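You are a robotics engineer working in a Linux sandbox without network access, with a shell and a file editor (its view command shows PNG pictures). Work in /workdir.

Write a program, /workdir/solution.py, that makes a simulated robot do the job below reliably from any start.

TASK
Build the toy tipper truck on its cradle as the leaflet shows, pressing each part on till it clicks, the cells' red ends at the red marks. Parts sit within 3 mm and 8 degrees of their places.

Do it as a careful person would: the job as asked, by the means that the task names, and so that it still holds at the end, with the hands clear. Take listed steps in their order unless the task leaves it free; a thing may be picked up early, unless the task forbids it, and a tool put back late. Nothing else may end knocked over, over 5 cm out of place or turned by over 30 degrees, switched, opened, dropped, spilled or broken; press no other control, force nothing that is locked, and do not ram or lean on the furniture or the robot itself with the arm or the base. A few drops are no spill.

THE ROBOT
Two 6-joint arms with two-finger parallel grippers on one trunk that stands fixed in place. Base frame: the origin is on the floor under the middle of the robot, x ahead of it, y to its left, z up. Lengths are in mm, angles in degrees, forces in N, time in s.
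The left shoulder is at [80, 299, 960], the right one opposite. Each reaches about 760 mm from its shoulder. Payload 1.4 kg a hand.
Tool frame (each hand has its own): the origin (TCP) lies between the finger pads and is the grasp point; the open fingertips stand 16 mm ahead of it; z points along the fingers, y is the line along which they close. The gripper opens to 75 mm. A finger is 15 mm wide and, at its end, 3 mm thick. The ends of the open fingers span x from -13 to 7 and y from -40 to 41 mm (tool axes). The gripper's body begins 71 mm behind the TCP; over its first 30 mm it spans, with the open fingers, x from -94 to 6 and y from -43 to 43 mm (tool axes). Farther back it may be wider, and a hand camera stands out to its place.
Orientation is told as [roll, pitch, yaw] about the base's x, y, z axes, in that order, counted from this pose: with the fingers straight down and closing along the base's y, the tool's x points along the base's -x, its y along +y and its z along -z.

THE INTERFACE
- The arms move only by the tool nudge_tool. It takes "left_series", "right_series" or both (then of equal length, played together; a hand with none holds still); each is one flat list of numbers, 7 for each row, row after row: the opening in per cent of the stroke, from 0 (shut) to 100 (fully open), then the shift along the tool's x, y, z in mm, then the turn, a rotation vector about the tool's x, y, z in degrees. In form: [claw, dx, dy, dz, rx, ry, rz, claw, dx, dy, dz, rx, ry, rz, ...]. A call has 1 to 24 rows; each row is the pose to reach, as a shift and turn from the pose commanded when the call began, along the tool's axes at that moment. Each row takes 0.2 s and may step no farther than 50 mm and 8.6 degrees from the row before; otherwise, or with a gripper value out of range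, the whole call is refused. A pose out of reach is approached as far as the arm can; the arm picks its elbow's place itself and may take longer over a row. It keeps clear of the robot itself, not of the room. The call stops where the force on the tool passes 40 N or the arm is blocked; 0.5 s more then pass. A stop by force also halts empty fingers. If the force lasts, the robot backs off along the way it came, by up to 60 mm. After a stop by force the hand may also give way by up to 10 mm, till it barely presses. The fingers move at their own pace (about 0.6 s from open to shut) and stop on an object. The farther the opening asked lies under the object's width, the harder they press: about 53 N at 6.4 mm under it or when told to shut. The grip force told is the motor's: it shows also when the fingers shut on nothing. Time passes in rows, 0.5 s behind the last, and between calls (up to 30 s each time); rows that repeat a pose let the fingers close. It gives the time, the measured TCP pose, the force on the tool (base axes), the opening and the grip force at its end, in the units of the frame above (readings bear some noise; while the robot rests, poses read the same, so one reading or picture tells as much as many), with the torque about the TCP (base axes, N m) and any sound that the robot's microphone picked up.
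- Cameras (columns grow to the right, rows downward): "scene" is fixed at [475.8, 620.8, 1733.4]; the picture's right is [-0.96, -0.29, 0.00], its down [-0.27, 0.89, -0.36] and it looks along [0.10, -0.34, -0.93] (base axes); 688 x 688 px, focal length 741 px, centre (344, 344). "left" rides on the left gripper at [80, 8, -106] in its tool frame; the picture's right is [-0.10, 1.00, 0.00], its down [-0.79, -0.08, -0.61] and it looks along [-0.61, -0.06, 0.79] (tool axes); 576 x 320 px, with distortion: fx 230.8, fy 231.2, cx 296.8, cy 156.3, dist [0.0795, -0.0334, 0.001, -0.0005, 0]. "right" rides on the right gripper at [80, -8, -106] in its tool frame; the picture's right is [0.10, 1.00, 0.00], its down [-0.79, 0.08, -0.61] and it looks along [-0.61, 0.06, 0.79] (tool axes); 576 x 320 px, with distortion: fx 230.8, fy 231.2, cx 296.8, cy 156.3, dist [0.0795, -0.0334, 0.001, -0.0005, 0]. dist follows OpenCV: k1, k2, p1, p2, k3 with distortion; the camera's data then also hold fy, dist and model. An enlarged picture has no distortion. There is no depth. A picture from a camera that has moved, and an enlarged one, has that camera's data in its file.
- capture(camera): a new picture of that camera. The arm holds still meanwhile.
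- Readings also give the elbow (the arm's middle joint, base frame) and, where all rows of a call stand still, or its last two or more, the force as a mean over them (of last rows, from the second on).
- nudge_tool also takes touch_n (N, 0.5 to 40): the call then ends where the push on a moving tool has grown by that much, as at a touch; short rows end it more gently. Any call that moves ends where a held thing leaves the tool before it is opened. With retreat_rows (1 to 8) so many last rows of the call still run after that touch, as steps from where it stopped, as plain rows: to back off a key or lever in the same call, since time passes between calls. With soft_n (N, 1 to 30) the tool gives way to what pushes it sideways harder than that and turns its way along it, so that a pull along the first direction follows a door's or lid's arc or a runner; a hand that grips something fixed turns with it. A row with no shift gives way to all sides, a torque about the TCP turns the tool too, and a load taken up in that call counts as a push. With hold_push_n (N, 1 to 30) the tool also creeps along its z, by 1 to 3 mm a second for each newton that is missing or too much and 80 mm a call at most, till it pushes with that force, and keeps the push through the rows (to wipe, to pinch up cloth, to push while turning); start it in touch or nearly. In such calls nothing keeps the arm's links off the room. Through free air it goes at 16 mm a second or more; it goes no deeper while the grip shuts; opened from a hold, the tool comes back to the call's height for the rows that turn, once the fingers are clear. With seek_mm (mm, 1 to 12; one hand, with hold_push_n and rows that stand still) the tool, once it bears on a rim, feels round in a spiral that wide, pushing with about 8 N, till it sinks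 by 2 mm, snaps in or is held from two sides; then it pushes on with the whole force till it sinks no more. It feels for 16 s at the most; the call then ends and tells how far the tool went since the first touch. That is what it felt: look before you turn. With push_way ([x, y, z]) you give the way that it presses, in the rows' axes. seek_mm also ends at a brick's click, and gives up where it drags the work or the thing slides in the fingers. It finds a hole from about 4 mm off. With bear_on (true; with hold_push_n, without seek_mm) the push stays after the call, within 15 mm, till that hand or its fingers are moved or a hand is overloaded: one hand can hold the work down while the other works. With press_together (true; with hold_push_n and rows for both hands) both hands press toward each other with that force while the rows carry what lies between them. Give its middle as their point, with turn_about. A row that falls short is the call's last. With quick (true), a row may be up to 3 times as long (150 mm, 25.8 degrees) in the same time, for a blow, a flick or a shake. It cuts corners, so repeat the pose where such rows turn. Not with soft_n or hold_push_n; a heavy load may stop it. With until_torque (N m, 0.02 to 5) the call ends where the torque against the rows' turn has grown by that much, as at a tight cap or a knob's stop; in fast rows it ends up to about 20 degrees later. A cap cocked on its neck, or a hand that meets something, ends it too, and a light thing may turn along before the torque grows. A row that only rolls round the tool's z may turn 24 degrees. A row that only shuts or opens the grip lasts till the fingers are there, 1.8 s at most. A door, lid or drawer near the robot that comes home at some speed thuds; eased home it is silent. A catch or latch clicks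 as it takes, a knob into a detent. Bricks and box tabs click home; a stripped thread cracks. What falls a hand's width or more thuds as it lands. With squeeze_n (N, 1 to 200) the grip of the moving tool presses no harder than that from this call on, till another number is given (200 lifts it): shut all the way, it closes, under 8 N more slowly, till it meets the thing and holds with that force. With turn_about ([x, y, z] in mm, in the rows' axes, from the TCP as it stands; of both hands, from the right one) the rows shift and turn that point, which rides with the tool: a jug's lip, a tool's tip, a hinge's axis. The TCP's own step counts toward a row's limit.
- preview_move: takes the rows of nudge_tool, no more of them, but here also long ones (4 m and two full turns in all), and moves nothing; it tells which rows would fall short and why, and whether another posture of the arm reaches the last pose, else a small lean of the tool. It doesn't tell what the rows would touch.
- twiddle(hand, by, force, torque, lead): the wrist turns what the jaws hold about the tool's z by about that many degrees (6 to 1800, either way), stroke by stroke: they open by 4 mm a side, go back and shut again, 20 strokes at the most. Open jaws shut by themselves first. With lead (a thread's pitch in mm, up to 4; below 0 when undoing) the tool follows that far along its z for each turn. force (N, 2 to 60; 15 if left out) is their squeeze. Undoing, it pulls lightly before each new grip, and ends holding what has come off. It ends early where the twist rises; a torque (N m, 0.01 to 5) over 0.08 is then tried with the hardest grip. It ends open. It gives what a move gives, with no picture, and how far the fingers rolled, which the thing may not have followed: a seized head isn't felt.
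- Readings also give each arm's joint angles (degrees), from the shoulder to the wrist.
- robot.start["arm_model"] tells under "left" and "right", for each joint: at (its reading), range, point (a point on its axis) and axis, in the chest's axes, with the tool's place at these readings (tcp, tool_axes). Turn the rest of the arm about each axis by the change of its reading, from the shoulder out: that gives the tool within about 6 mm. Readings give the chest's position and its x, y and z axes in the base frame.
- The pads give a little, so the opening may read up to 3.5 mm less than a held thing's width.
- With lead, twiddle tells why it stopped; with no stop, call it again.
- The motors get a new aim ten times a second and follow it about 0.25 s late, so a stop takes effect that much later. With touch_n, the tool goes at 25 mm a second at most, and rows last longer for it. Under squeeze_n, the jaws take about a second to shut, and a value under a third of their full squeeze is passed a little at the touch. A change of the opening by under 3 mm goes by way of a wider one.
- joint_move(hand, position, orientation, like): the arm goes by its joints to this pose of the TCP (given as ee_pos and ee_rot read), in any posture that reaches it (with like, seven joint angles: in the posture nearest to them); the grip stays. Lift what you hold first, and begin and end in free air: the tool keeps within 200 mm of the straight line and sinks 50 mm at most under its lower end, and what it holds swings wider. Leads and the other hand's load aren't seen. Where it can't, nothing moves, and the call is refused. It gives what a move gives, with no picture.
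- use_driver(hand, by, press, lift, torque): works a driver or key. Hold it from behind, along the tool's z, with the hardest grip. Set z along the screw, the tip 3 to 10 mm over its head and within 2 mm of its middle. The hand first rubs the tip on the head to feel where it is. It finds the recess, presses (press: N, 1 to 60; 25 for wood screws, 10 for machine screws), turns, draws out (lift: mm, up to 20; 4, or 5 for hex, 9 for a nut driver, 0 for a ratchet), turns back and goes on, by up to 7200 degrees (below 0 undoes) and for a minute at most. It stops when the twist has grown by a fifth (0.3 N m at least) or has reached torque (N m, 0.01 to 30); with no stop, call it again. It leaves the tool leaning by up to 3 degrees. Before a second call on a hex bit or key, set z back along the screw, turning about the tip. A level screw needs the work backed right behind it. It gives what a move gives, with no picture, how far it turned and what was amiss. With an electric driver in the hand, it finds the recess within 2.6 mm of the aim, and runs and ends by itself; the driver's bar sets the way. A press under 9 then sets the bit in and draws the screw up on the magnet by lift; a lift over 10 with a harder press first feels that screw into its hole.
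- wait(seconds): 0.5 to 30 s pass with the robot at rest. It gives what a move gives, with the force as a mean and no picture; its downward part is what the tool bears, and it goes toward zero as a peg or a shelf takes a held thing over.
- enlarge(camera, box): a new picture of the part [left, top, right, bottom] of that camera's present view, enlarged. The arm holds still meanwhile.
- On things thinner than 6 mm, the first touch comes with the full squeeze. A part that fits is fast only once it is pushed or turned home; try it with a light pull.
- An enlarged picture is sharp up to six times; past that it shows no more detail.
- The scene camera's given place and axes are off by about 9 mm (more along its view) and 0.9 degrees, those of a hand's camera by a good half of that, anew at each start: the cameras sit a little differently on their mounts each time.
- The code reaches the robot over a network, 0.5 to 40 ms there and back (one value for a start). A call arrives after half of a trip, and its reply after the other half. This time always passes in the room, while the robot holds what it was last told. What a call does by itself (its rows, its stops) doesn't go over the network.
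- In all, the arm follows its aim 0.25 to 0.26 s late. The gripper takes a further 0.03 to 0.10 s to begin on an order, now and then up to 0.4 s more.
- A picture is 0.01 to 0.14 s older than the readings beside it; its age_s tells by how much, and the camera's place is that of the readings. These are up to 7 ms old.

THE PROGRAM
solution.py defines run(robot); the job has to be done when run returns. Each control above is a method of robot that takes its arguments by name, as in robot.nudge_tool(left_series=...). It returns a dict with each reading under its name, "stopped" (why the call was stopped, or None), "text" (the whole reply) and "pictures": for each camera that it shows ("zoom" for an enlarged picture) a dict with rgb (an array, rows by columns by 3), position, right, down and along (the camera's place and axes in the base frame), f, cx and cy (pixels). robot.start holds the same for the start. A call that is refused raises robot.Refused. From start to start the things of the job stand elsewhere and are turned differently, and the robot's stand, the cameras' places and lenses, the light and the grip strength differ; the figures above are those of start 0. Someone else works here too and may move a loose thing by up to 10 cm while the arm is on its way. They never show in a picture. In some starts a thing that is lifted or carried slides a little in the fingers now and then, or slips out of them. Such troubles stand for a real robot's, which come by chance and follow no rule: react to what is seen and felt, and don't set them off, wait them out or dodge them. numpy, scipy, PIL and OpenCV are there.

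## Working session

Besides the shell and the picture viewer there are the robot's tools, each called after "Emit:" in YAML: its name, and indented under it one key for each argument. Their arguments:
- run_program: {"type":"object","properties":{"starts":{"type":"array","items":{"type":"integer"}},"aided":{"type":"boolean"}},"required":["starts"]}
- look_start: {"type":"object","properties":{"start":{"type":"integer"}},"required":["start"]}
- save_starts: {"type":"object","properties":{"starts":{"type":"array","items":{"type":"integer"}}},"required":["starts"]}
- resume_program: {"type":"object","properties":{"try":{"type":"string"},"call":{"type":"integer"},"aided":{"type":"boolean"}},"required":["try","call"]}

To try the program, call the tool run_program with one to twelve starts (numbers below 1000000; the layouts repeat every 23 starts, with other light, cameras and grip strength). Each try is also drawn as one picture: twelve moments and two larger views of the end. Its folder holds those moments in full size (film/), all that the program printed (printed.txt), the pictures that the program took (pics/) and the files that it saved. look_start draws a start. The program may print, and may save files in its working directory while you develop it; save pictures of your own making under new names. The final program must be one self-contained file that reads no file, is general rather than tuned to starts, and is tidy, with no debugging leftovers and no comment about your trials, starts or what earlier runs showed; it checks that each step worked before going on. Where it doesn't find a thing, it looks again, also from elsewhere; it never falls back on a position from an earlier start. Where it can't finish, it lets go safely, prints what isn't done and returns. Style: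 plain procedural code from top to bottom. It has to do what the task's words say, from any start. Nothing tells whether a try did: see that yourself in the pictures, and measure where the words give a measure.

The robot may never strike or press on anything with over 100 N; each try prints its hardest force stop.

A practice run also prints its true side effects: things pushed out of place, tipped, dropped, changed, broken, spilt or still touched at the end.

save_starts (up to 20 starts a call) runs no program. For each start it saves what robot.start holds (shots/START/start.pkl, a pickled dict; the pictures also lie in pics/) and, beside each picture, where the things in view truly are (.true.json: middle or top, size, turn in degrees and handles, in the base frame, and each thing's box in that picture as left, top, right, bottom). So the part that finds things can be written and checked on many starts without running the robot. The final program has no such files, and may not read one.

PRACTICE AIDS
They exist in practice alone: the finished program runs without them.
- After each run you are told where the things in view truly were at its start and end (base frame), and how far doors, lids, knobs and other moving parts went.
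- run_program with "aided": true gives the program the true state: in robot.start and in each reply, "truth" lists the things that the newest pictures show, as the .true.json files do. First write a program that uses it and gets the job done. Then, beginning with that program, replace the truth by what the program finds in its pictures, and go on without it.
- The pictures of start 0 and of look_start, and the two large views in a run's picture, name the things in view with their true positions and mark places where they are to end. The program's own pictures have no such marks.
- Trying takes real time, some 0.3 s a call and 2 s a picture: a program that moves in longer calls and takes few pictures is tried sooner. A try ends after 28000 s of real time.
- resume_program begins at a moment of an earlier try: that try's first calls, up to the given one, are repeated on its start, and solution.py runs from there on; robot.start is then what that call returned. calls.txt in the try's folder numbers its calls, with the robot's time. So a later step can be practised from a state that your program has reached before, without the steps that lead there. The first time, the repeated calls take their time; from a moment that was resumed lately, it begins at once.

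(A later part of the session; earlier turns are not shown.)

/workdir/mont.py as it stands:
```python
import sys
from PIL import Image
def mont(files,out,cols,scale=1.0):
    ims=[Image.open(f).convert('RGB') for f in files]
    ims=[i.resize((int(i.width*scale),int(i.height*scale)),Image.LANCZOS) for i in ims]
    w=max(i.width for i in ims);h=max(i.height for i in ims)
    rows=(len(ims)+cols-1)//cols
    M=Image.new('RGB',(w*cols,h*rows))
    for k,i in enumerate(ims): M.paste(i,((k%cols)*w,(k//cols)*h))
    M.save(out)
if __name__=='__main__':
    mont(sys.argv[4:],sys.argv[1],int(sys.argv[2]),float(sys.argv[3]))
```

Emit:
run_program:
  starts: [1,49,51,25]
  aided: true

```text
start 1: the program ran to its end; ended at 1397 s after 748 calls; force stops 0; side effects: none; picture: runs/034_start1/film.png
truly, at the start (base frame, mm): truck chassis middle [530.0, 240.0, 765.0], turned -133.0 degrees; drive gearbox middle [504.0, 343.0, 759.0], turned -53.0 degrees; front axle middle [421.0, 239.0, 755.0], turned -37.0 degrees; truck wheel middle [439.0, 73.0, 776.0], turned -135.0 degrees; truck wheel middle [382.0, 17.0, 776.0], turned -135.0 degrees; truck wheel middle [482.0, 30.0, 776.0], turned -135.0 degrees; truck wheel middle [425.0, -26.0, 776.0], turned -135.0 degrees; pen cell middle [361.0, 164.0, 761.0], turned -135.0 degrees; pen cell middle [393.0, 142.0, 761.0], turned -135.0 degrees; battery cover middle [556.0, 410.0, 758.0], turned -126.0 degrees; truck cab middle [684.0, 372.0, 776.0], turned -135.0 degrees; roof beacon middle [760.0, 420.0, 756.0], turned -170.0 degrees; tipper bed middle [755.0, 322.0, 769.0], turned -133.0 degrees
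truly, at the end (base frame, mm): truck chassis middle [598.0, 175.0, 805.0], turned -135.0 degrees; drive gearbox middle [636.0, 213.0, 803.0], turned -135.0 degrees; front axle middle [558.0, 134.0, 798.0], turned 45.0 degrees; truck wheel middle [618.0, 247.0, 798.0], turned 45.0 degrees; truck wheel middle [532.0, 161.0, 798.0], turned -135.0 degrees; truck wheel middle [584.0, 108.0, 798.0], turned -135.0 degrees; truck wheel middle [671.0, 195.0, 798.0], turned -135.0 degrees; pen cell middle [585.0, 177.0, 804.0], turned -135.0 degrees; pen cell middle [600.0, 162.0, 805.0], turned 46.0 degrees; battery cover middle [593.0, 170.0, 805.0], turned -135.0 degrees; truck cab middle [554.0, 131.0, 834.0], turned -135.0 degrees; roof beacon middle [557.0, 134.0, 865.0], turned 171.0 degrees; tipper bed middle [622.0, 198.0, 837.0], turned -135.0 degrees
[339] wheel: the wheel left the fingers
[646] bed: the bed isn't where it was
  return _methods._mean(a, axis=axis, dtype=dtype,
  ret = ret.dtype.type(ret / rcount)
[748] The truck is built.

start 49: the program ran to its end; ended at 1062 s after 554 calls; force stops 0; side effects: none; picture: runs/034_start49/film.png
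truly, at the start (base frame, mm): truck chassis middle [533.0, 218.0, 765.0], turned -127.0 degrees; drive gearbox middle [502.0, 314.0, 759.0], turned -44.0 degrees; front axle middle [433.0, 262.0, 755.0], turned -44.0 degrees; truck wheel middle [439.0, 73.0, 776.0], turned -135.0 degrees; truck wheel middle [382.0, 17.0, 776.0], turned -135.0 degrees; truck wheel middle [482.0, 30.0, 776.0], turned -135.0 degrees; truck wheel middle [425.0, -26.0, 776.0], turned -135.0 degrees; pen cell middle [365.0, 169.0, 761.0], turned -135.0 degrees; pen cell middle [393.0, 142.0, 761.0], turned -135.0 degrees; battery cover middle [586.0, 386.0, 758.0], turned -135.0 degrees; truck cab middle [662.0, 348.0, 776.0], turned -130.0 degrees; roof beacon middle [718.0, 400.0, 756.0], turned -116.0 degrees; tipper bed middle [773.0, 337.0, 769.0], turned -137.0 degrees
truly, at the end (base frame, mm): truck chassis middle [598.0, 175.0, 805.0], turned -135.0 degrees; drive gearbox middle [636.0, 213.0, 804.0], turned -136.0 degrees; front axle middle [554.0, 131.0, 803.0], turned 54.0 degrees; truck wheel middle [439.0, 73.0, 776.0], turned -135.0 degrees; truck wheel middle [382.0, 17.0, 776.0], turned -135.0 degrees; truck wheel middle [482.0, 30.0, 776.0], turned -135.0 degrees; truck wheel middle [425.0, -26.0, 776.0], turned -135.0 degrees; pen cell middle [585.0, 177.0, 805.0], turned -135.0 degrees; pen cell middle [601.0, 162.0, 805.0], turned 44.0 degrees; battery cover middle [593.0, 169.0, 807.0], turned -135.0 degrees; truck cab middle [662.0, 348.0, 776.0], turned -130.0 degrees; roof beacon middle [718.0, 400.0, 756.0], turned -116.0 degrees; tipper bed middle [773.0, 337.0, 769.0], turned -137.0 degrees
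OP cell near at [ -3.7 -10.4  91.6]
[388] cell: the cell left the fingers
[449] cell: the cell left the fingers
[483] FORCED DROP cell seat at [ 8.2  9.4 71.5]
[493] cell: the hand can't reach there
[493] cell: the hand can't reach there
[493] cell: the hand can't reach there
[493] cell: the hand can't reach there
[493] cell: the hand can't reach there
[493] cell: the hand can't reach there
[493] cell: the hand can't reach there
[493] cell: the hand can't reach there
[493] cell: the hand can't reach there
[493] cell: the hand can't reach there
[493] cell: the hand can't reach there
[493] cell: the hand can't reach there
[493] cell: the hand can't reach there
[493] cell: the hand can't reach there
[493] cell: the hand can't reach there
[493] cell: the hand can't reach there
[493] cell: the hand can't reach there
[493] cell: the hand can't reach there
[493] cell: the hand can't reach there
[493] cell: the hand can't reach there
[493] cell: the hand can't reach there
[493] cell: the hand can't reach there
[493] cell: the hand can't reach there
[493] cell: the hand can't reach there
[493] cell: the hand can't reach there
[493] cell: the hand can't reach there
[493] cell: the hand can't reach there
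[493] cell: the hand can't reach there
[493] cell: the hand can't reach there
[493] cell: the hand can't reach there
[493] cell: the hand can't reach there
[493] cell: the hand can't reach there
[493] cell: the hand can't reach there
[493] cell: the hand can't reach there
[493] cell: the hand can't reach there
[493] cell: the hand can't reach there
[493] cell: the hand can't reach there
[493] cell: the hand can't reach there
[493] cell: the hand can't reach there
[493] cell: the hand can't reach there
[493] cell: the hand can't reach there
[493] cell: the hand can't reach there
[493] cell: the hand can't reach there
[494] FAILED cell Trouble("the cell can't be fitted")
[520] FORCED DROP cover near at [ 9.3 -4.7 98.9]
[522] cover: the cover left the fingers
  return _methods._mean(a, axis=axis, dtype=dtype,
  ret = ret.dtype.type(ret / rcount)
[555] Not fitted: axle, gearbox, cell, wheel, wheel, wheel, wheel, cab, bed, beacon

start 51: the program ran to its end; ended at 1233 s after 567 calls; force stops 0; side effects: none; picture: runs/034_start51/film.png
truly, at the start (base frame, mm): truck chassis middle [529.0, 231.0, 765.0], turned -129.0 degrees; drive gearbox middle [513.0, 370.0, 759.0], turned -44.0 degrees; front axle middle [428.0, 276.0, 755.0], turned -33.0 degrees; truck wheel middle [439.0, 73.0, 776.0], turned -135.0 degrees; truck wheel middle [382.0, 17.0, 776.0], turned -135.0 degrees; truck wheel middle [482.0, 30.0, 776.0], turned -135.0 degrees; truck wheel middle [425.0, -26.0, 776.0], turned -135.0 degrees; pen cell middle [365.0, 169.0, 761.0], turned -135.0 degrees; pen cell middle [393.0, 142.0, 761.0], turned -135.0 degrees; battery cover middle [630.0, 397.0, 758.0], turned -138.0 degrees; truck cab middle [675.0, 333.0, 776.0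], turned -147.0 degrees; roof beacon middle [748.0, 430.0, 756.0], turned -171.0 degrees; tipper bed middle [760.0, 298.0, 769.0], turned -134.0 degrees
truly, at the end (base frame, mm): truck chassis middle [599.0, 175.0, 805.0], turned -134.0 degrees; drive gearbox middle [636.0, 213.0, 803.0], turned -134.0 degrees; front axle middle [559.0, 134.0, 798.0], turned 45.0 degrees; truck wheel middle [533.0, 160.0, 798.0], turned -135.0 degrees; truck wheel middle [618.0, 247.0, 798.0], turned -134.0 degrees; truck wheel middle [586.0, 108.0, 798.0], turned -134.0 degrees; truck wheel middle [623.0, 124.0, 770.0], turned 45.0 degrees; pen cell middle [365.0, 169.0, 761.0], turned -135.0 degrees; pen cell middle [393.0, 142.0, 761.0], turned -135.0 degrees; battery cover middle [630.0, 397.0, 758.0], turned -138.0 degrees; truck cab middle [675.0, 333.0, 776.0], turned -147.0 degrees; roof beacon middle [748.0, 430.0, 756.0], turned -171.0 degrees; tipper bed middle [760.0, 298.0, 769.0], turned -134.0 degrees
[207] FORCED DROP wheel seat at [-63.1 -54.5  51.4]
[209] wheel: the wheel left the fingers
[275] FORCED DROP wheel seat at [-63.6 -55.2  51. ]
[277] wheel: the wheel left the fingers
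[347] FORCED DROP wheel seat at [60.  48.9 48.7]
[349] wheel: the wheel left the fingers
[371] wheel: the fingers didn't close on the wheel
[378] wheel: the wheel isn't where it was
[515] FORCED DROP wheel seat at [-63.2  50.9  50.1]
[517] wheel: the wheel left the fingers
[545] wheel: the wheel isn't where it was
[557] wheel: the hand can't get at the wheel
[561] FAILED wheel TimeoutError('stuck')
[567] Not fitted: cell, cell, cover, wheel, cab, bed, beacon

start 25: the program ran to its end; ended at 1580 s after 719 calls; force stops 0; side effects: none; picture: runs/034_start25/film.png
truly, at the start (base frame, mm): truck chassis middle [528.0, 233.0, 765.0], turned -138.0 degrees; drive gearbox middle [488.0, 343.0, 759.0], turned -34.0 degrees; front axle middle [428.0, 238.0, 755.0], turned -48.0 degrees; truck wheel middle [439.0, 73.0, 776.0], turned -135.0 degrees; truck wheel middle [382.0, 17.0, 776.0], turned -135.0 degrees; truck wheel middle [482.0, 30.0, 776.0], turned -135.0 degrees; truck wheel middle [425.0, -26.0, 776.0], turned -135.0 degrees; pen cell middle [365.0, 169.0, 761.0], turned -135.0 degrees; pen cell middle [393.0, 142.0, 761.0], turned -135.0 degrees; battery cover middle [621.0, 419.0, 758.0], turned -137.0 degrees; truck cab middle [683.0, 355.0, 776.0], turned -133.0 degrees; roof beacon middle [686.0, 442.0, 756.0], turned -161.0 degrees; tipper bed middle [781.0, 325.0, 769.0], turned -135.0 degrees
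truly, at the end (base frame, mm): truck chassis middle [599.0, 175.0, 805.0], turned -136.0 degrees; drive gearbox middle [489.0, 330.0, 772.0], turned 93.0 degrees; front axle middle [428.0, 238.0, 755.0], turned -48.0 degrees; truck wheel middle [439.0, 73.0, 776.0], turned -135.0 degrees; truck wheel middle [382.0, 17.0, 776.0], turned -135.0 degrees; truck wheel middle [482.0, 30.0, 776.0], turned -135.0 degrees; truck wheel middle [425.0, -26.0, 776.0], turned -135.0 degrees; pen cell middle [365.0, 169.0, 761.0], turned -135.0 degrees; pen cell middle [393.0, 142.0, 761.0], turned -135.0 degrees; battery cover middle [621.0, 419.0, 758.0], turned -137.0 degrees; truck cab middle [555.0, 131.0, 834.0], turned -136.0 degrees; roof beacon middle [549.0, 140.0, 865.0], turned 127.0 degrees; tipper bed middle [646.0, 286.0, 777.0], turned -143.0 degrees
[60] chassis: the chassis isn't where it was
[124] FORCED DROP cab near at [ 56.5 -31.6 110.4]
[126] cab: the cab left the fingers
[266] FORCED DROP bed near at [-30.2 -31.7 108.6]
[268] bed: the bed left the fingers
  return _methods._mean(a, axis=axis, dtype=dtype,
  ret = ret.dtype.type(ret / rcount)
[314] bed: the fingers didn't close on the bed
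[351] bed: the fingers didn't close on the bed
[358] bed: the hand can't reach there
[364] FAILED bed TimeoutError('cap')
[401] FORCED DROP beacon near at [ 78.6  -4.4 140.6]
[403] beacon: the beacon left the fingers
[421] beacon: the beacon isn't where it was
[439] beacon: the beacon isn't where it was
[457] beacon: the beacon isn't where it was
[475] beacon: the beacon isn't where it was
[540] FAILED beacon TimeoutError('cap')
[580] gearbox: the gearbox isn't where it was
[627] gearbox: the gearbox isn't where it was
[647] gearbox: the gearbox isn't where it was
[667] gearbox: the gearbox isn't where it was
[686] gearbox: the gearbox isn't where it was
[702] gearbox: the gearbox isn't where it was
[716] FAILED gearbox TimeoutError('cap')
[722] Not fitted: axle, gearbox, cell, cell, cover, wheel, wheel, wheel, wheel, bed, beacon
```

```bash
cd /workdir; ls; wc -l src/*.py; ls runs 2>/dev/null | tail; cat lg.sh; cat m.sh
```

```text
build.py
dev
lg.sh
m.sh
mont.py
pics
runs
shots
solution.py
src
start0
v
   73 src/0_head.py
   99 src/1_shapes.py
  195 src/2_parts.py
  266 src/3_see.py
  187 src/4_arm.py
  125 src/5_look.py
  253 src/6_plan.py
  220 src/7_survey.py
  339 src/8_job.py
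   62 src/9_run.py
 1819 total
031_start9
032_start5
033_start1
033_start26
033_start28
033_start9
034_start1
034_start25
034_start49
034_start51
#!/bin/bash
# lg.sh RUN [from-pattern] [lines] : log without fit lines ; V=1 keeps them
f=/workdir/runs/$1/log.txt
if [ -n "$V" ]; then c="cat"; else c="grep -v ^..o[0-9]"; fi
if [ -n "$2" ]; then $c $f | grep -A${3:-40} -m1 -e "$2" | cut -c1-190; else $c $f | cut -c1-190; fi
#!/bin/bash
# m.sh RUN cols scale files...
r=$1;c=$2;s=$3;shift 3;fs=();for f in "$@"; do fs+=($(ls /workdir/runs/$r/$f*)); done
python3 /workdir/mont.py /workdir/v/a.png $c $s "${fs[@]}"
```

```bash
cd /workdir; cat src/0_head.py src/1_shapes.py src/2_parts.py
```

```text
"""Builds the toy tipper truck on its cradle with the left arm.

Lengths are in mm and angles in degrees. Places are told in the cradle's frame: the origin lies on the
table under the cradle's middle, x points to the truck's front, y to the leaflet and z up.
"""
import re
from contextlib import suppress
from itertools import product
from types import SimpleNamespace

import cv2
import numpy as np
from scipy.spatial import ConvexHull, cKDTree
from scipy.spatial.transform import Rotation

# ---------------------------------------------------------------- poses (4 x 4 matrices)


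def shift(x=0.0, y=0.0, z=0.0):
    pose = np.eye(4)
    pose[:3, 3] = x, y, z
    return pose


def turn(x=0.0, y=0.0, z=0.0):
    pose = np.eye(4)
    pose[:3, :3] = Rotation.from_euler("xyz", [x, y, z], degrees=True).as_matrix()
    return pose


def from_axes(origin, *axes):
    pose = shift(*origin)
    pose[:3, :3] = Rotation.from_matrix(np.transpose(axes)).as_matrix()
    return pose


def from_six(six):
    """Pose from a shift and a rotation vector."""
    pose = shift(*six[:3])
    pose[:3, :3] = cv2.Rodrigues(np.radians(np.array(six[3:], float)))[0]
    return pose


def to_six(pose):
    return np.concatenate([pose[..., :3, 3], Rotation.from_matrix(pose[..., :3, :3]).as_rotvec(degrees=True)], -1)


def inv(pose):
    return np.linalg.inv(pose)


def apply(pose, points):
    places = pose[:3, 3] if pose.ndim == 2 else pose[:, None, :3, 3]
    return np.asarray(points, float) @ np.swapaxes(pose[..., :3, :3], -1, -2) + places


def gap(goal, pose):
    """The shift and the turn that take a pose to a goal, along the axes that both are told in."""
    return np.concatenate([(goal - pose)[..., :3, 3], to_six(goal @ inv(pose))[..., 3:]], -1)


def heading(pose):
    return np.degrees(np.arctan2(pose[1, 0], pose[0, 0]))


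def wrap(angle, period=360):
    return (angle + period / 2) % period - period / 2


def length(vector):
    return np.linalg.norm(vector, axis=-1)


# ---------------------------------------------------------------- shapes: lists of convex solids


def box(x0, x1, y0, y1, z0, z1, bevel=0.0):
    cuts = bevel * (1 - np.eye(3)) if bevel else np.zeros((1, 3))
    return np.array([(x, y, z) for a, b, c in cuts for x in (x0 + a, x1 - a)
                     for y in (y0 + b, y1 - b) for z in (z0 + c, z1 - c)], float)


def prism(axis, a0, a1, outline):
    """An outline in the two other coordinates, drawn out along an axis."""
    return np.array([np.insert(np.array(p, float), axis, a) for a in (a0, a1) for p in outline])


def round_bar(axis, centre, *rings):
    """A solid of revolution; each ring is (place along the axis, radius)."""
    angles = np.arange(20) * np.pi / 10
    circle = np.c_[np.cos(angles), np.sin(angles)] * 1.008
    return np.vstack([np.insert(centre + r * circle, axis, a, 1) for a, r in rings])


def mirrored(*solids, by=(1, -1, 1)):
    return list(solids) + [s * by for s in solids]


def shape(solids):
    """Edges with the normals of their two faces, and the bounding planes of each solid."""
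    ends, normals, planes, first = [], [], [], 0
    for points in solids:
        hull = ConvexHull(points)
        for face, neighbours in enumerate(hull.neighbors):
            for corner, other in enumerate(neighbours):
                pair = hull.equations[[face, other], :3]
                if face < other and pair[0] @ pair[1] < 0.9999:
                    ends.append(np.delete(hull.simplices[face], corner) + first)
                    normals.append(pair)
        planes.append(np.unique(hull.equations.round(4), axis=0))
        first += len(points)
    return SimpleNamespace(solids=solids, corners=np.vstack(solids), ends=np.array(ends),
                           normals=np.array(normals), planes=planes)


def skin(solids, spacing):
    """Points about that far apart on the surfaces of solids."""
    points = []
    for solid in solids:
        for corners in solid[ConvexHull(solid).simplices]:
            steps = int(1.5 * length(corners - np.roll(corners, 1, 0)).max() / spacing) + 1
            a, b = np.triu_indices(steps + 1)
            points.append(np.c_[a, b - a, steps - b] @ corners / steps)
    points = np.vstack(list(solids) + points)
    return points[np.unique((points // spacing).astype(int), axis=0, return_index=True)[1]]


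def distance(points, form, most):
    """How far points lie outside a shape (below 0: inside), told up to a greatest distance."""
    result = np.full(points.shape[:-1], float(most))
    near = ((points > form.corners.min(0) - most) & (points < form.corners.max(0) + most)).all(-1)
    points, least = points[near], result[near]
    for solid, planes in zip(form.solids, form.planes):
        outside = length(np.maximum(solid.min(0) - points, points - solid.max(0)).clip(0))
        some = np.flatnonzero(outside <= least.clip(0))
        apart = (points[some] @ planes[:, :3].T + planes[:, 3]).max(1)
        least[some] = np.minimum(least[some], np.where(apart > 0, np.maximum(apart, outside[some]), apart))
    result[near] = least
    return result


def edge_points(form, eye, spacing):
    """Points on the creases and outlines that face the eye, and the directions of their edges."""
    a, b = form.corners[form.ends.T]
    front = np.einsum("eki,ei->ek", form.normals, eye - a) > 0
    crease = np.einsum("ei,ei->e", form.normals[:, 0], form.normals[:, 1]) < 0.9
    shown = np.flatnonzero((front[:, 0] != front[:, 1]) | (crease & front[:, 0]))
    span = length(np.cross(b - a, eye - a)) / length(eye - (a + b) / 2) ** 2
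    count = np.minimum(span[shown] / spacing + shown * 0.618 % 1, 200).astype(int)
    edges = np.repeat(shown, count)
    order = np.arange(len(edges)) - np.repeat(np.cumsum(count) - count, count)
    along = (b - a)[edges]
    return a[edges] + along * ((order + 0.5) / np.repeat(count, count))[:, None], along / length(along)[:, None]


def hidden(points, eye, form):
    """Which points a shape hides from the eye, all in the shape's frame."""
    result = np.zeros(len(points), bool)
    rays = eye - points
    for solid, planes in zip(form.solids, form.planes):
        middle = solid.mean(0)
        near = length(np.cross(rays, middle - points)) < length(solid - middle).max() * length(rays)
        near = np.flatnonzero(near & ~result)
        depth = points[near] @ planes[:, :3].T + planes[:, 3] + 0.08
        rate = rays[near] @ planes[:, :3].T
        cross = -depth / np.where(abs(rate) < 1e-9, 1e-9, rate)
        enter = np.where(rate <= -1e-9, cross, 0).max(1, initial=0)
        leave = np.where(rate > -1e-9, cross, 1).min(1, initial=1)
        result[near] = enter < leave
    return result


# ---------------------------------------------------------------- the things of the job


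def cradle_solids():
    end_lip = prism(1, -20, 20, [(90.6, 40), (90.6, 43.6), (92.5, 45.8), (97.4, 45.8), (97.4, 40)])
    side_lip = prism(0, -30.1, 30.1, [(28.1, 39.2), (28.1, 44.2), (29.6, 46.9), (33.2, 46.9), (33.2, 39.2)])
    block = box(-97.4, 97.4, -26, 26, -2, 40, 1)
    block[:, 2] = block[:, 2].clip(0)
    return ([block] + mirrored(end_lip, box(97.4, 119, -11.9, 11.9, 0, 2.8), by=(-1, 1, 1))
            + mirrored(side_lip, box(-30.1, 30.1, 25, 33.2, 0, 39.2)))


def bay_solids():
    """One half of the battery bay: an end wall with its red mark and contacts, a plus sign and ribs."""
    ribs = [prism(0, 15, 21.1, [(10.6 + s * 4.3, 3), (10.6 + s * 4.3, 9.8), (10.6 + s * 9.4, 15), (10.6 + s * 9.4, 3)])
            for s in (1, -1)]
    return [box(26, 29, -19.7, 19.7, 3, 20.8), box(25.9, 29.1, -17.6, -3.6, 20.8, 21.4),
            box(6, 13, -11.3, -9.9, 8.9, 9.1), box(8.8, 10.2, -14.1, -7.1, 8.9, 9.1)
            ] + mirrored(box(25.7, 26, 6.5, 14.7, 11.8, 20.1), *ribs)


def chassis_solids():
    def wall(x0, x1, notch0, notch1):
        return prism(1, 24, 27, [(x0, 3), (x0, 18 - 4 * notch0), (x0 + 2.5 * notch0, 18),
                                 (x1 - 2.5 * notch1, 18), (x1, 18 - 4 * notch1), (x1, 3)])

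    def post(x, y, top):
        return [round_bar(2, (x, y), (3, 3.65), (top, 3.65)),
                round_bar(2, (x, y), (top, 2.2), (top + 4.8, 2.2), (top + 6, 1))]

    def guide(x0, x1, y):
        return prism(0, x0, x1, [(y, 3), (y, 8), (y + 2, 11), (y + 2.5, 11), (y + 2.5, 3)])

    solids = [box(-90, 90, -26.8, 26.8, 0, 3), box(90, 96.1, -29, 29, 7, 16, 1)]
    solids += mirrored(box(87, 90, -24, 24, 3, 18), by=(-1, 1, 1))
    solids += mirrored(wall(-90, -64, 0, 1), wall(-60, -44, 1, 0), wall(42, 58, 0, 1), wall(62, 90, 1, 0),
                       box(-44, 42, 24, 27, 3, 11.8), box(-64, -60, 24, 27, 3, 8.2), box(58, 62, 24, 27, 3, 8.2),
                       guide(52, 57, 15.5), guide(63, 68, 15.5), guide(-74.3, -67, 13.7), guide(-57.2, -52, 13.7),
                       box(-11, 31.8, 6.9, 14.3, 3, 8.9), *post(-23, 19, 28))
    solids += post(-82, 0, 28) + post(46, 0, 18) + post(80, 0, 18)
    return solids + [solid + [10.5, 0, 0] for solid in mirrored(*bay_solids(), by=(-1, -1, 1))]


def axle_solids():
    return [box(-7.9, 7.9, -15, 15, 0, 14, 1.2), round_bar(1, (0, 7), (-38.6, 1.45), (38.6, 1.45))]


def gearbox_solids():
    motor = round_bar(0, (0, 13.5), (10, 9.2), (35, 9.2))
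    motor[:, 2] = motor[:, 2].clip(6.6, 20.4)
    return [box(-13, 10, -13, 13, 0, 23.2, 1.2), box(10, 24.2, -10.8, 10.8, 0, 2.8), motor,
            round_bar(1, (0, 7), (-13.3, 4.1), (13.3, 4.1)), round_bar(1, (0, 7), (-38.6, 1.45), (38.6, 1.45))]


def cell_solids():
    return [round_bar(0, (0, 0), (x0, r), (x1, r)) for x0, x1, r in ((-25, 12, 6.96), (12, 23.4, 6.96), (23.4, 25, 2.45))]


def cover_solids():
    tongue = prism(0, -25, 25, [(21.2, 17.4), (21.2, 0), (21.7, 0), (23.5, 3), (23.5, 17.4)])
    return [box(-29, 29, -27, 27, 17.4, 19.7)] + mirrored(box(-29, 29, 23.5, 27, 4.8, 17.4), tongue)


def wheel_solids():
    """The hole is in the face toward +y; the other face shows a rim and a hub."""
    return [round_bar(1, (0, 0), (-y0, r), (y1, r))
            for y0, y1, r in ((7.87, 7.87, 21.8), (7.97, 7.97, 12.92), (8.1, 0, 11), (8.2, 0, 4.3), (0, 8.1, 2.7))]


def cab_solids():
    body = prism(1, -26, 26, [(-24, 6.1), (-24, 49.9), (15.2, 49.9), (23, 25.8), (23, 6.1)])
    window = prism(1, 26, 26.2, [(-17, 29.1), (-17, 44.9), (12, 44.9), (17, 29.1)])
    windscreen = prism(1, -22, 22, [(22, 28.8), (16.5, 45.8), (16.7, 45.8), (22.2, 28.8)])
    peg = round_bar(2, (-5, 0), (49.9, 2.4), (54.8, 2.4), (55.8, 1.4))
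    return [body, peg, windscreen, box(23, 23.3, -11, 11, 9.8, 21.8)] + mirrored(window, box(-24, 23, 23.5, 26, 0, 6.1))


def bed_solids():
    side = prism(1, 25.9, 29, [(-61, 9.4), (-61, 26), (43, 41.8), (61, 41.8), (61, 9.4)])
    return [box(-61, 61, -29, 29, 6.6, 9.4), box(58.1, 61, -25.9, 25.9, 9.4, 41.8),
            box(-61, -58.1, -25.9, 25.9, 9.4, 26)] + mirrored(side)


def beacon_solids():
    return [round_bar(2, (0, 0), (0, 8), (11.8, 8), (15.8, 6.5))]


def finger_solids(width):
    tip = [(6.5, -0.1, 16), (6.5, 2.9, 16), (-6.5, -0.1, 14.5), (-6.5, 2.4, 14.5)]
    knee = [(6.9, 0.8, -11.3), (6.9, 7.45, -11.3), (-29.1, 0.8, -11.3), (-29.1, 3.8, -11.3)]
    root = [(7, 3.15, -49.2), (7, 23.25, -49.2), (-62.3, 3.15, -49.2), (-62.3, 6.2, -49.2)]
    return mirrored(*(np.array(ring) + [0, width / 2, 0] for ring in (tip + knee, knee + root)))


def carriage_solids(width):
    return mirrored(box(-65, 7.5, width / 2 + 2, width / 2 + 27, -70, -49))


def kind(solids, spots, rest=0.0, period=360):
    """spots: coloured points, the first one over the origin. rest: the origin's height as the thing
    lies ready. period: the turn about z after which it looks the same."""
    form = shape(solids)
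    low, high = form.corners.min(0), form.corners.max(0)
    return SimpleNamespace(form=form, skin=skin(solids, 5), spots=spots, rest=rest, period=period,
                           low=low, high=high, middle=(low + high) / 2)


def patch(colour, xs, ys, *zs):
    return [(colour, (x, y, z)) for x in xs for y in ys for z in zs]


KINDS = dict(
    cradle=kind(cradle_solids(), patch("cream", (0, -85, 85), (0, -18, 18), 40), period=180),
    chassis=kind(chassis_solids(), patch("dark", (0, -78, -45, 70), (0, -16, 16), 10)
                 + patch("light", (93,), (-22, -8, 8, 22), 16)),
    axle=kind(axle_solids(), patch("light", (0, -4, 4), (0, -10, 10), 14), period=180),
    gearbox=kind(gearbox_solids(), patch("dark", (0, -7), (0, -7, 7), 23) + patch("light", (16, 22), (-2, 2), 20)),
    cell=kind(cell_solids(), patch("green", (0, -10, -18), (0,), 4) + patch("red", (17, 20), (0,), 4), rest=12.5),
    cover=kind(cover_solids(), patch("white", (0, -23, 23), (0, -21, 21), 20), period=180),
    wheel=kind(wheel_solids(), patch("black", (0,), (0, -3, 3), 21) + patch("black", (-14, 14), (-3, 3), 16)
               + patch("yellow", (-6, 6), (-8, 8), -3, 3), rest=27.5),
    cab=kind(cab_solids(), patch("yellow", (0, -18, 10), (0, -20, 20), 50) + patch("dark", (20,), (-12, 0, 12), 38)
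             + patch("yellow", (-24,), (-12, 0, 12), 38)),
    bed=kind(bed_solids(), patch("red", (0, -50, 50), (0, -20, 20), 22)),
    beacon=kind(beacon_solids(), patch("orange", (0, -4, 4), (0, -4, 4), 12), period=1),
    holder=kind([box(-48, 48, -32, 32, 0, 5.5)], []),
)
PARTS = ["chassis", "axle", "gearbox"] + 2 * ["cell"] + ["cover"] + 4 * ["wheel"] + ["cab", "bed", "beacon"]

# How things may come to lie when they fall, as turns about x and y, and the axes that the round ones have.
UPRIGHT = (0, 0)
LIES = dict(axle=[(0, 90)], gearbox=[(0, -90), (0, 180)], cover=[(0, 90), (90, 0), (0, 180)],
            wheel=[(90, 0), (-90, 0)], cab=[(0, -90), (0, 99), (90, 0), (-90, 0), (0, 180)],
            bed=[(0, 90), (90, 0), (-90, 0), (0, 171)], beacon=[(0, 90), (0, 180)])
AXES = dict(cell=0, wheel=1, beacon=2)

# Where they can be held however they lie: the axis that the fingers close along, the width and the place.
HANDLES = dict(chassis=[(1, 54, (0, 0, 8))], axle=[(1, 30, (0, 0, 7))], cell=[(1, 14, (0, 0, 0))],
               gearbox=[(1, 26, (-1, 0, 8)), (1, 26, (-1, 0, 15))],
               wheel=[(0, 44, (0, y, 0)) for y in (0, -5, 5, -9, 9)] + [(1, 16, (0, 0, 12))],
               cover=[(1, 54, (0, 0, 11)), (0, 58, (0, 0, 17))], cab=[(1, 52, (-2, 0, 28)), (0, 47, (0, 0, 18))],
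               bed=[(1, 58, (20, 0, 20)), (0, 3, (59.5, 0, 36))], beacon=[(1, 16, (0, 0, 7))])

# Ranges of hue, saturation and value, in pictures that are balanced to give the cradle its own colour.
CRADLE_COLOUR = np.array([220, 215, 160])
COLOURS = dict(cream=(25, 95, 0.1, 0.6, 0.4, 1), yellow=(32, 62, 0.45, 1, 0.25, 1), orange=(8, 38, 0.5, 1, 0.35, 1),
               red=(-25, 14, 0.4, 1, 0.2, 1), green=(95, 175, 0.25, 1, 0.12, 1), white=(-60, 300, 0, 0.25, 0.55, 1),
               light=(-60, 300, 0, 0.26, 0.48, 1), dark=(-60, 300, 0, 0.15, 0, 0.45), black=(-60, 300, 0, 0.2, 0, 0.28))


def lying(name, lie):
    """The pose of a thing that lies in this way on the table, with its middle over the origin."""
    pose = turn(*lie) @ shift(*-KINDS[name].middle)
    return shift(z=-apply(pose, KINDS[name].form.corners)[:, 2].min()) @ pose


def lie_of(thing):
    return max([UPRIGHT] + LIES.get(thing.name, []), key=lambda lie: turn(*lie)[2, :3] @ thing.pose[2, :3])


def better_lies(name, lie):
    """The ways to lie that are nearer to upright than this one, the nearest first."""
    return [other for other in [UPRIGHT] + LIES.get(name, []) if turn(*other)[2, 2] > turn(*lie)[2, 2] + 0.5]


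def fallen(name):
    """A kind with spots that tell it however it lies: some that show its colours, and some that show a change."""
    result = SimpleNamespace(**vars(KINDS[name]))
    some = result.middle + 0.8 * (np.random.default_rng(0).permutation(result.skin)[:40] - result.middle)
    colours = " ".join(sorted({colour for colour, _ in result.spots}))
    result.spots = [(colours, spot) for spot in [result.middle, *some]]
    if name == "cell":
        result.spots = 5 * KINDS[name].spots
    if name == "wheel":
        result.spots = [(colour, spot) for colour, radius in (("black", 18), ("yellow", 8))
                        for spot in round_bar(1, (0, 0), (-7, radius), (7, radius))[::2]]
    result.spots = result.spots + [("change", spot) for spot in some]
    return result


def on_end(name, pose):
    """Whether it is a round thing whose axis stands upright."""
    return name in AXES and abs(pose[2, AXES[name]]) > 0.97


def spun(name, angle):
    """A turn about a round thing's own axis."""
    return from_six(angle * np.eye(6)[3 + AXES.get(name, 0)])


def freedom(name, shifts, turns):
    """A spread along and about a thing's own axes; a round one's spin can't be seen."""
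    return [shifts] * 3 + [turns * (axis != AXES.get(name)) for axis in range(3)]
```

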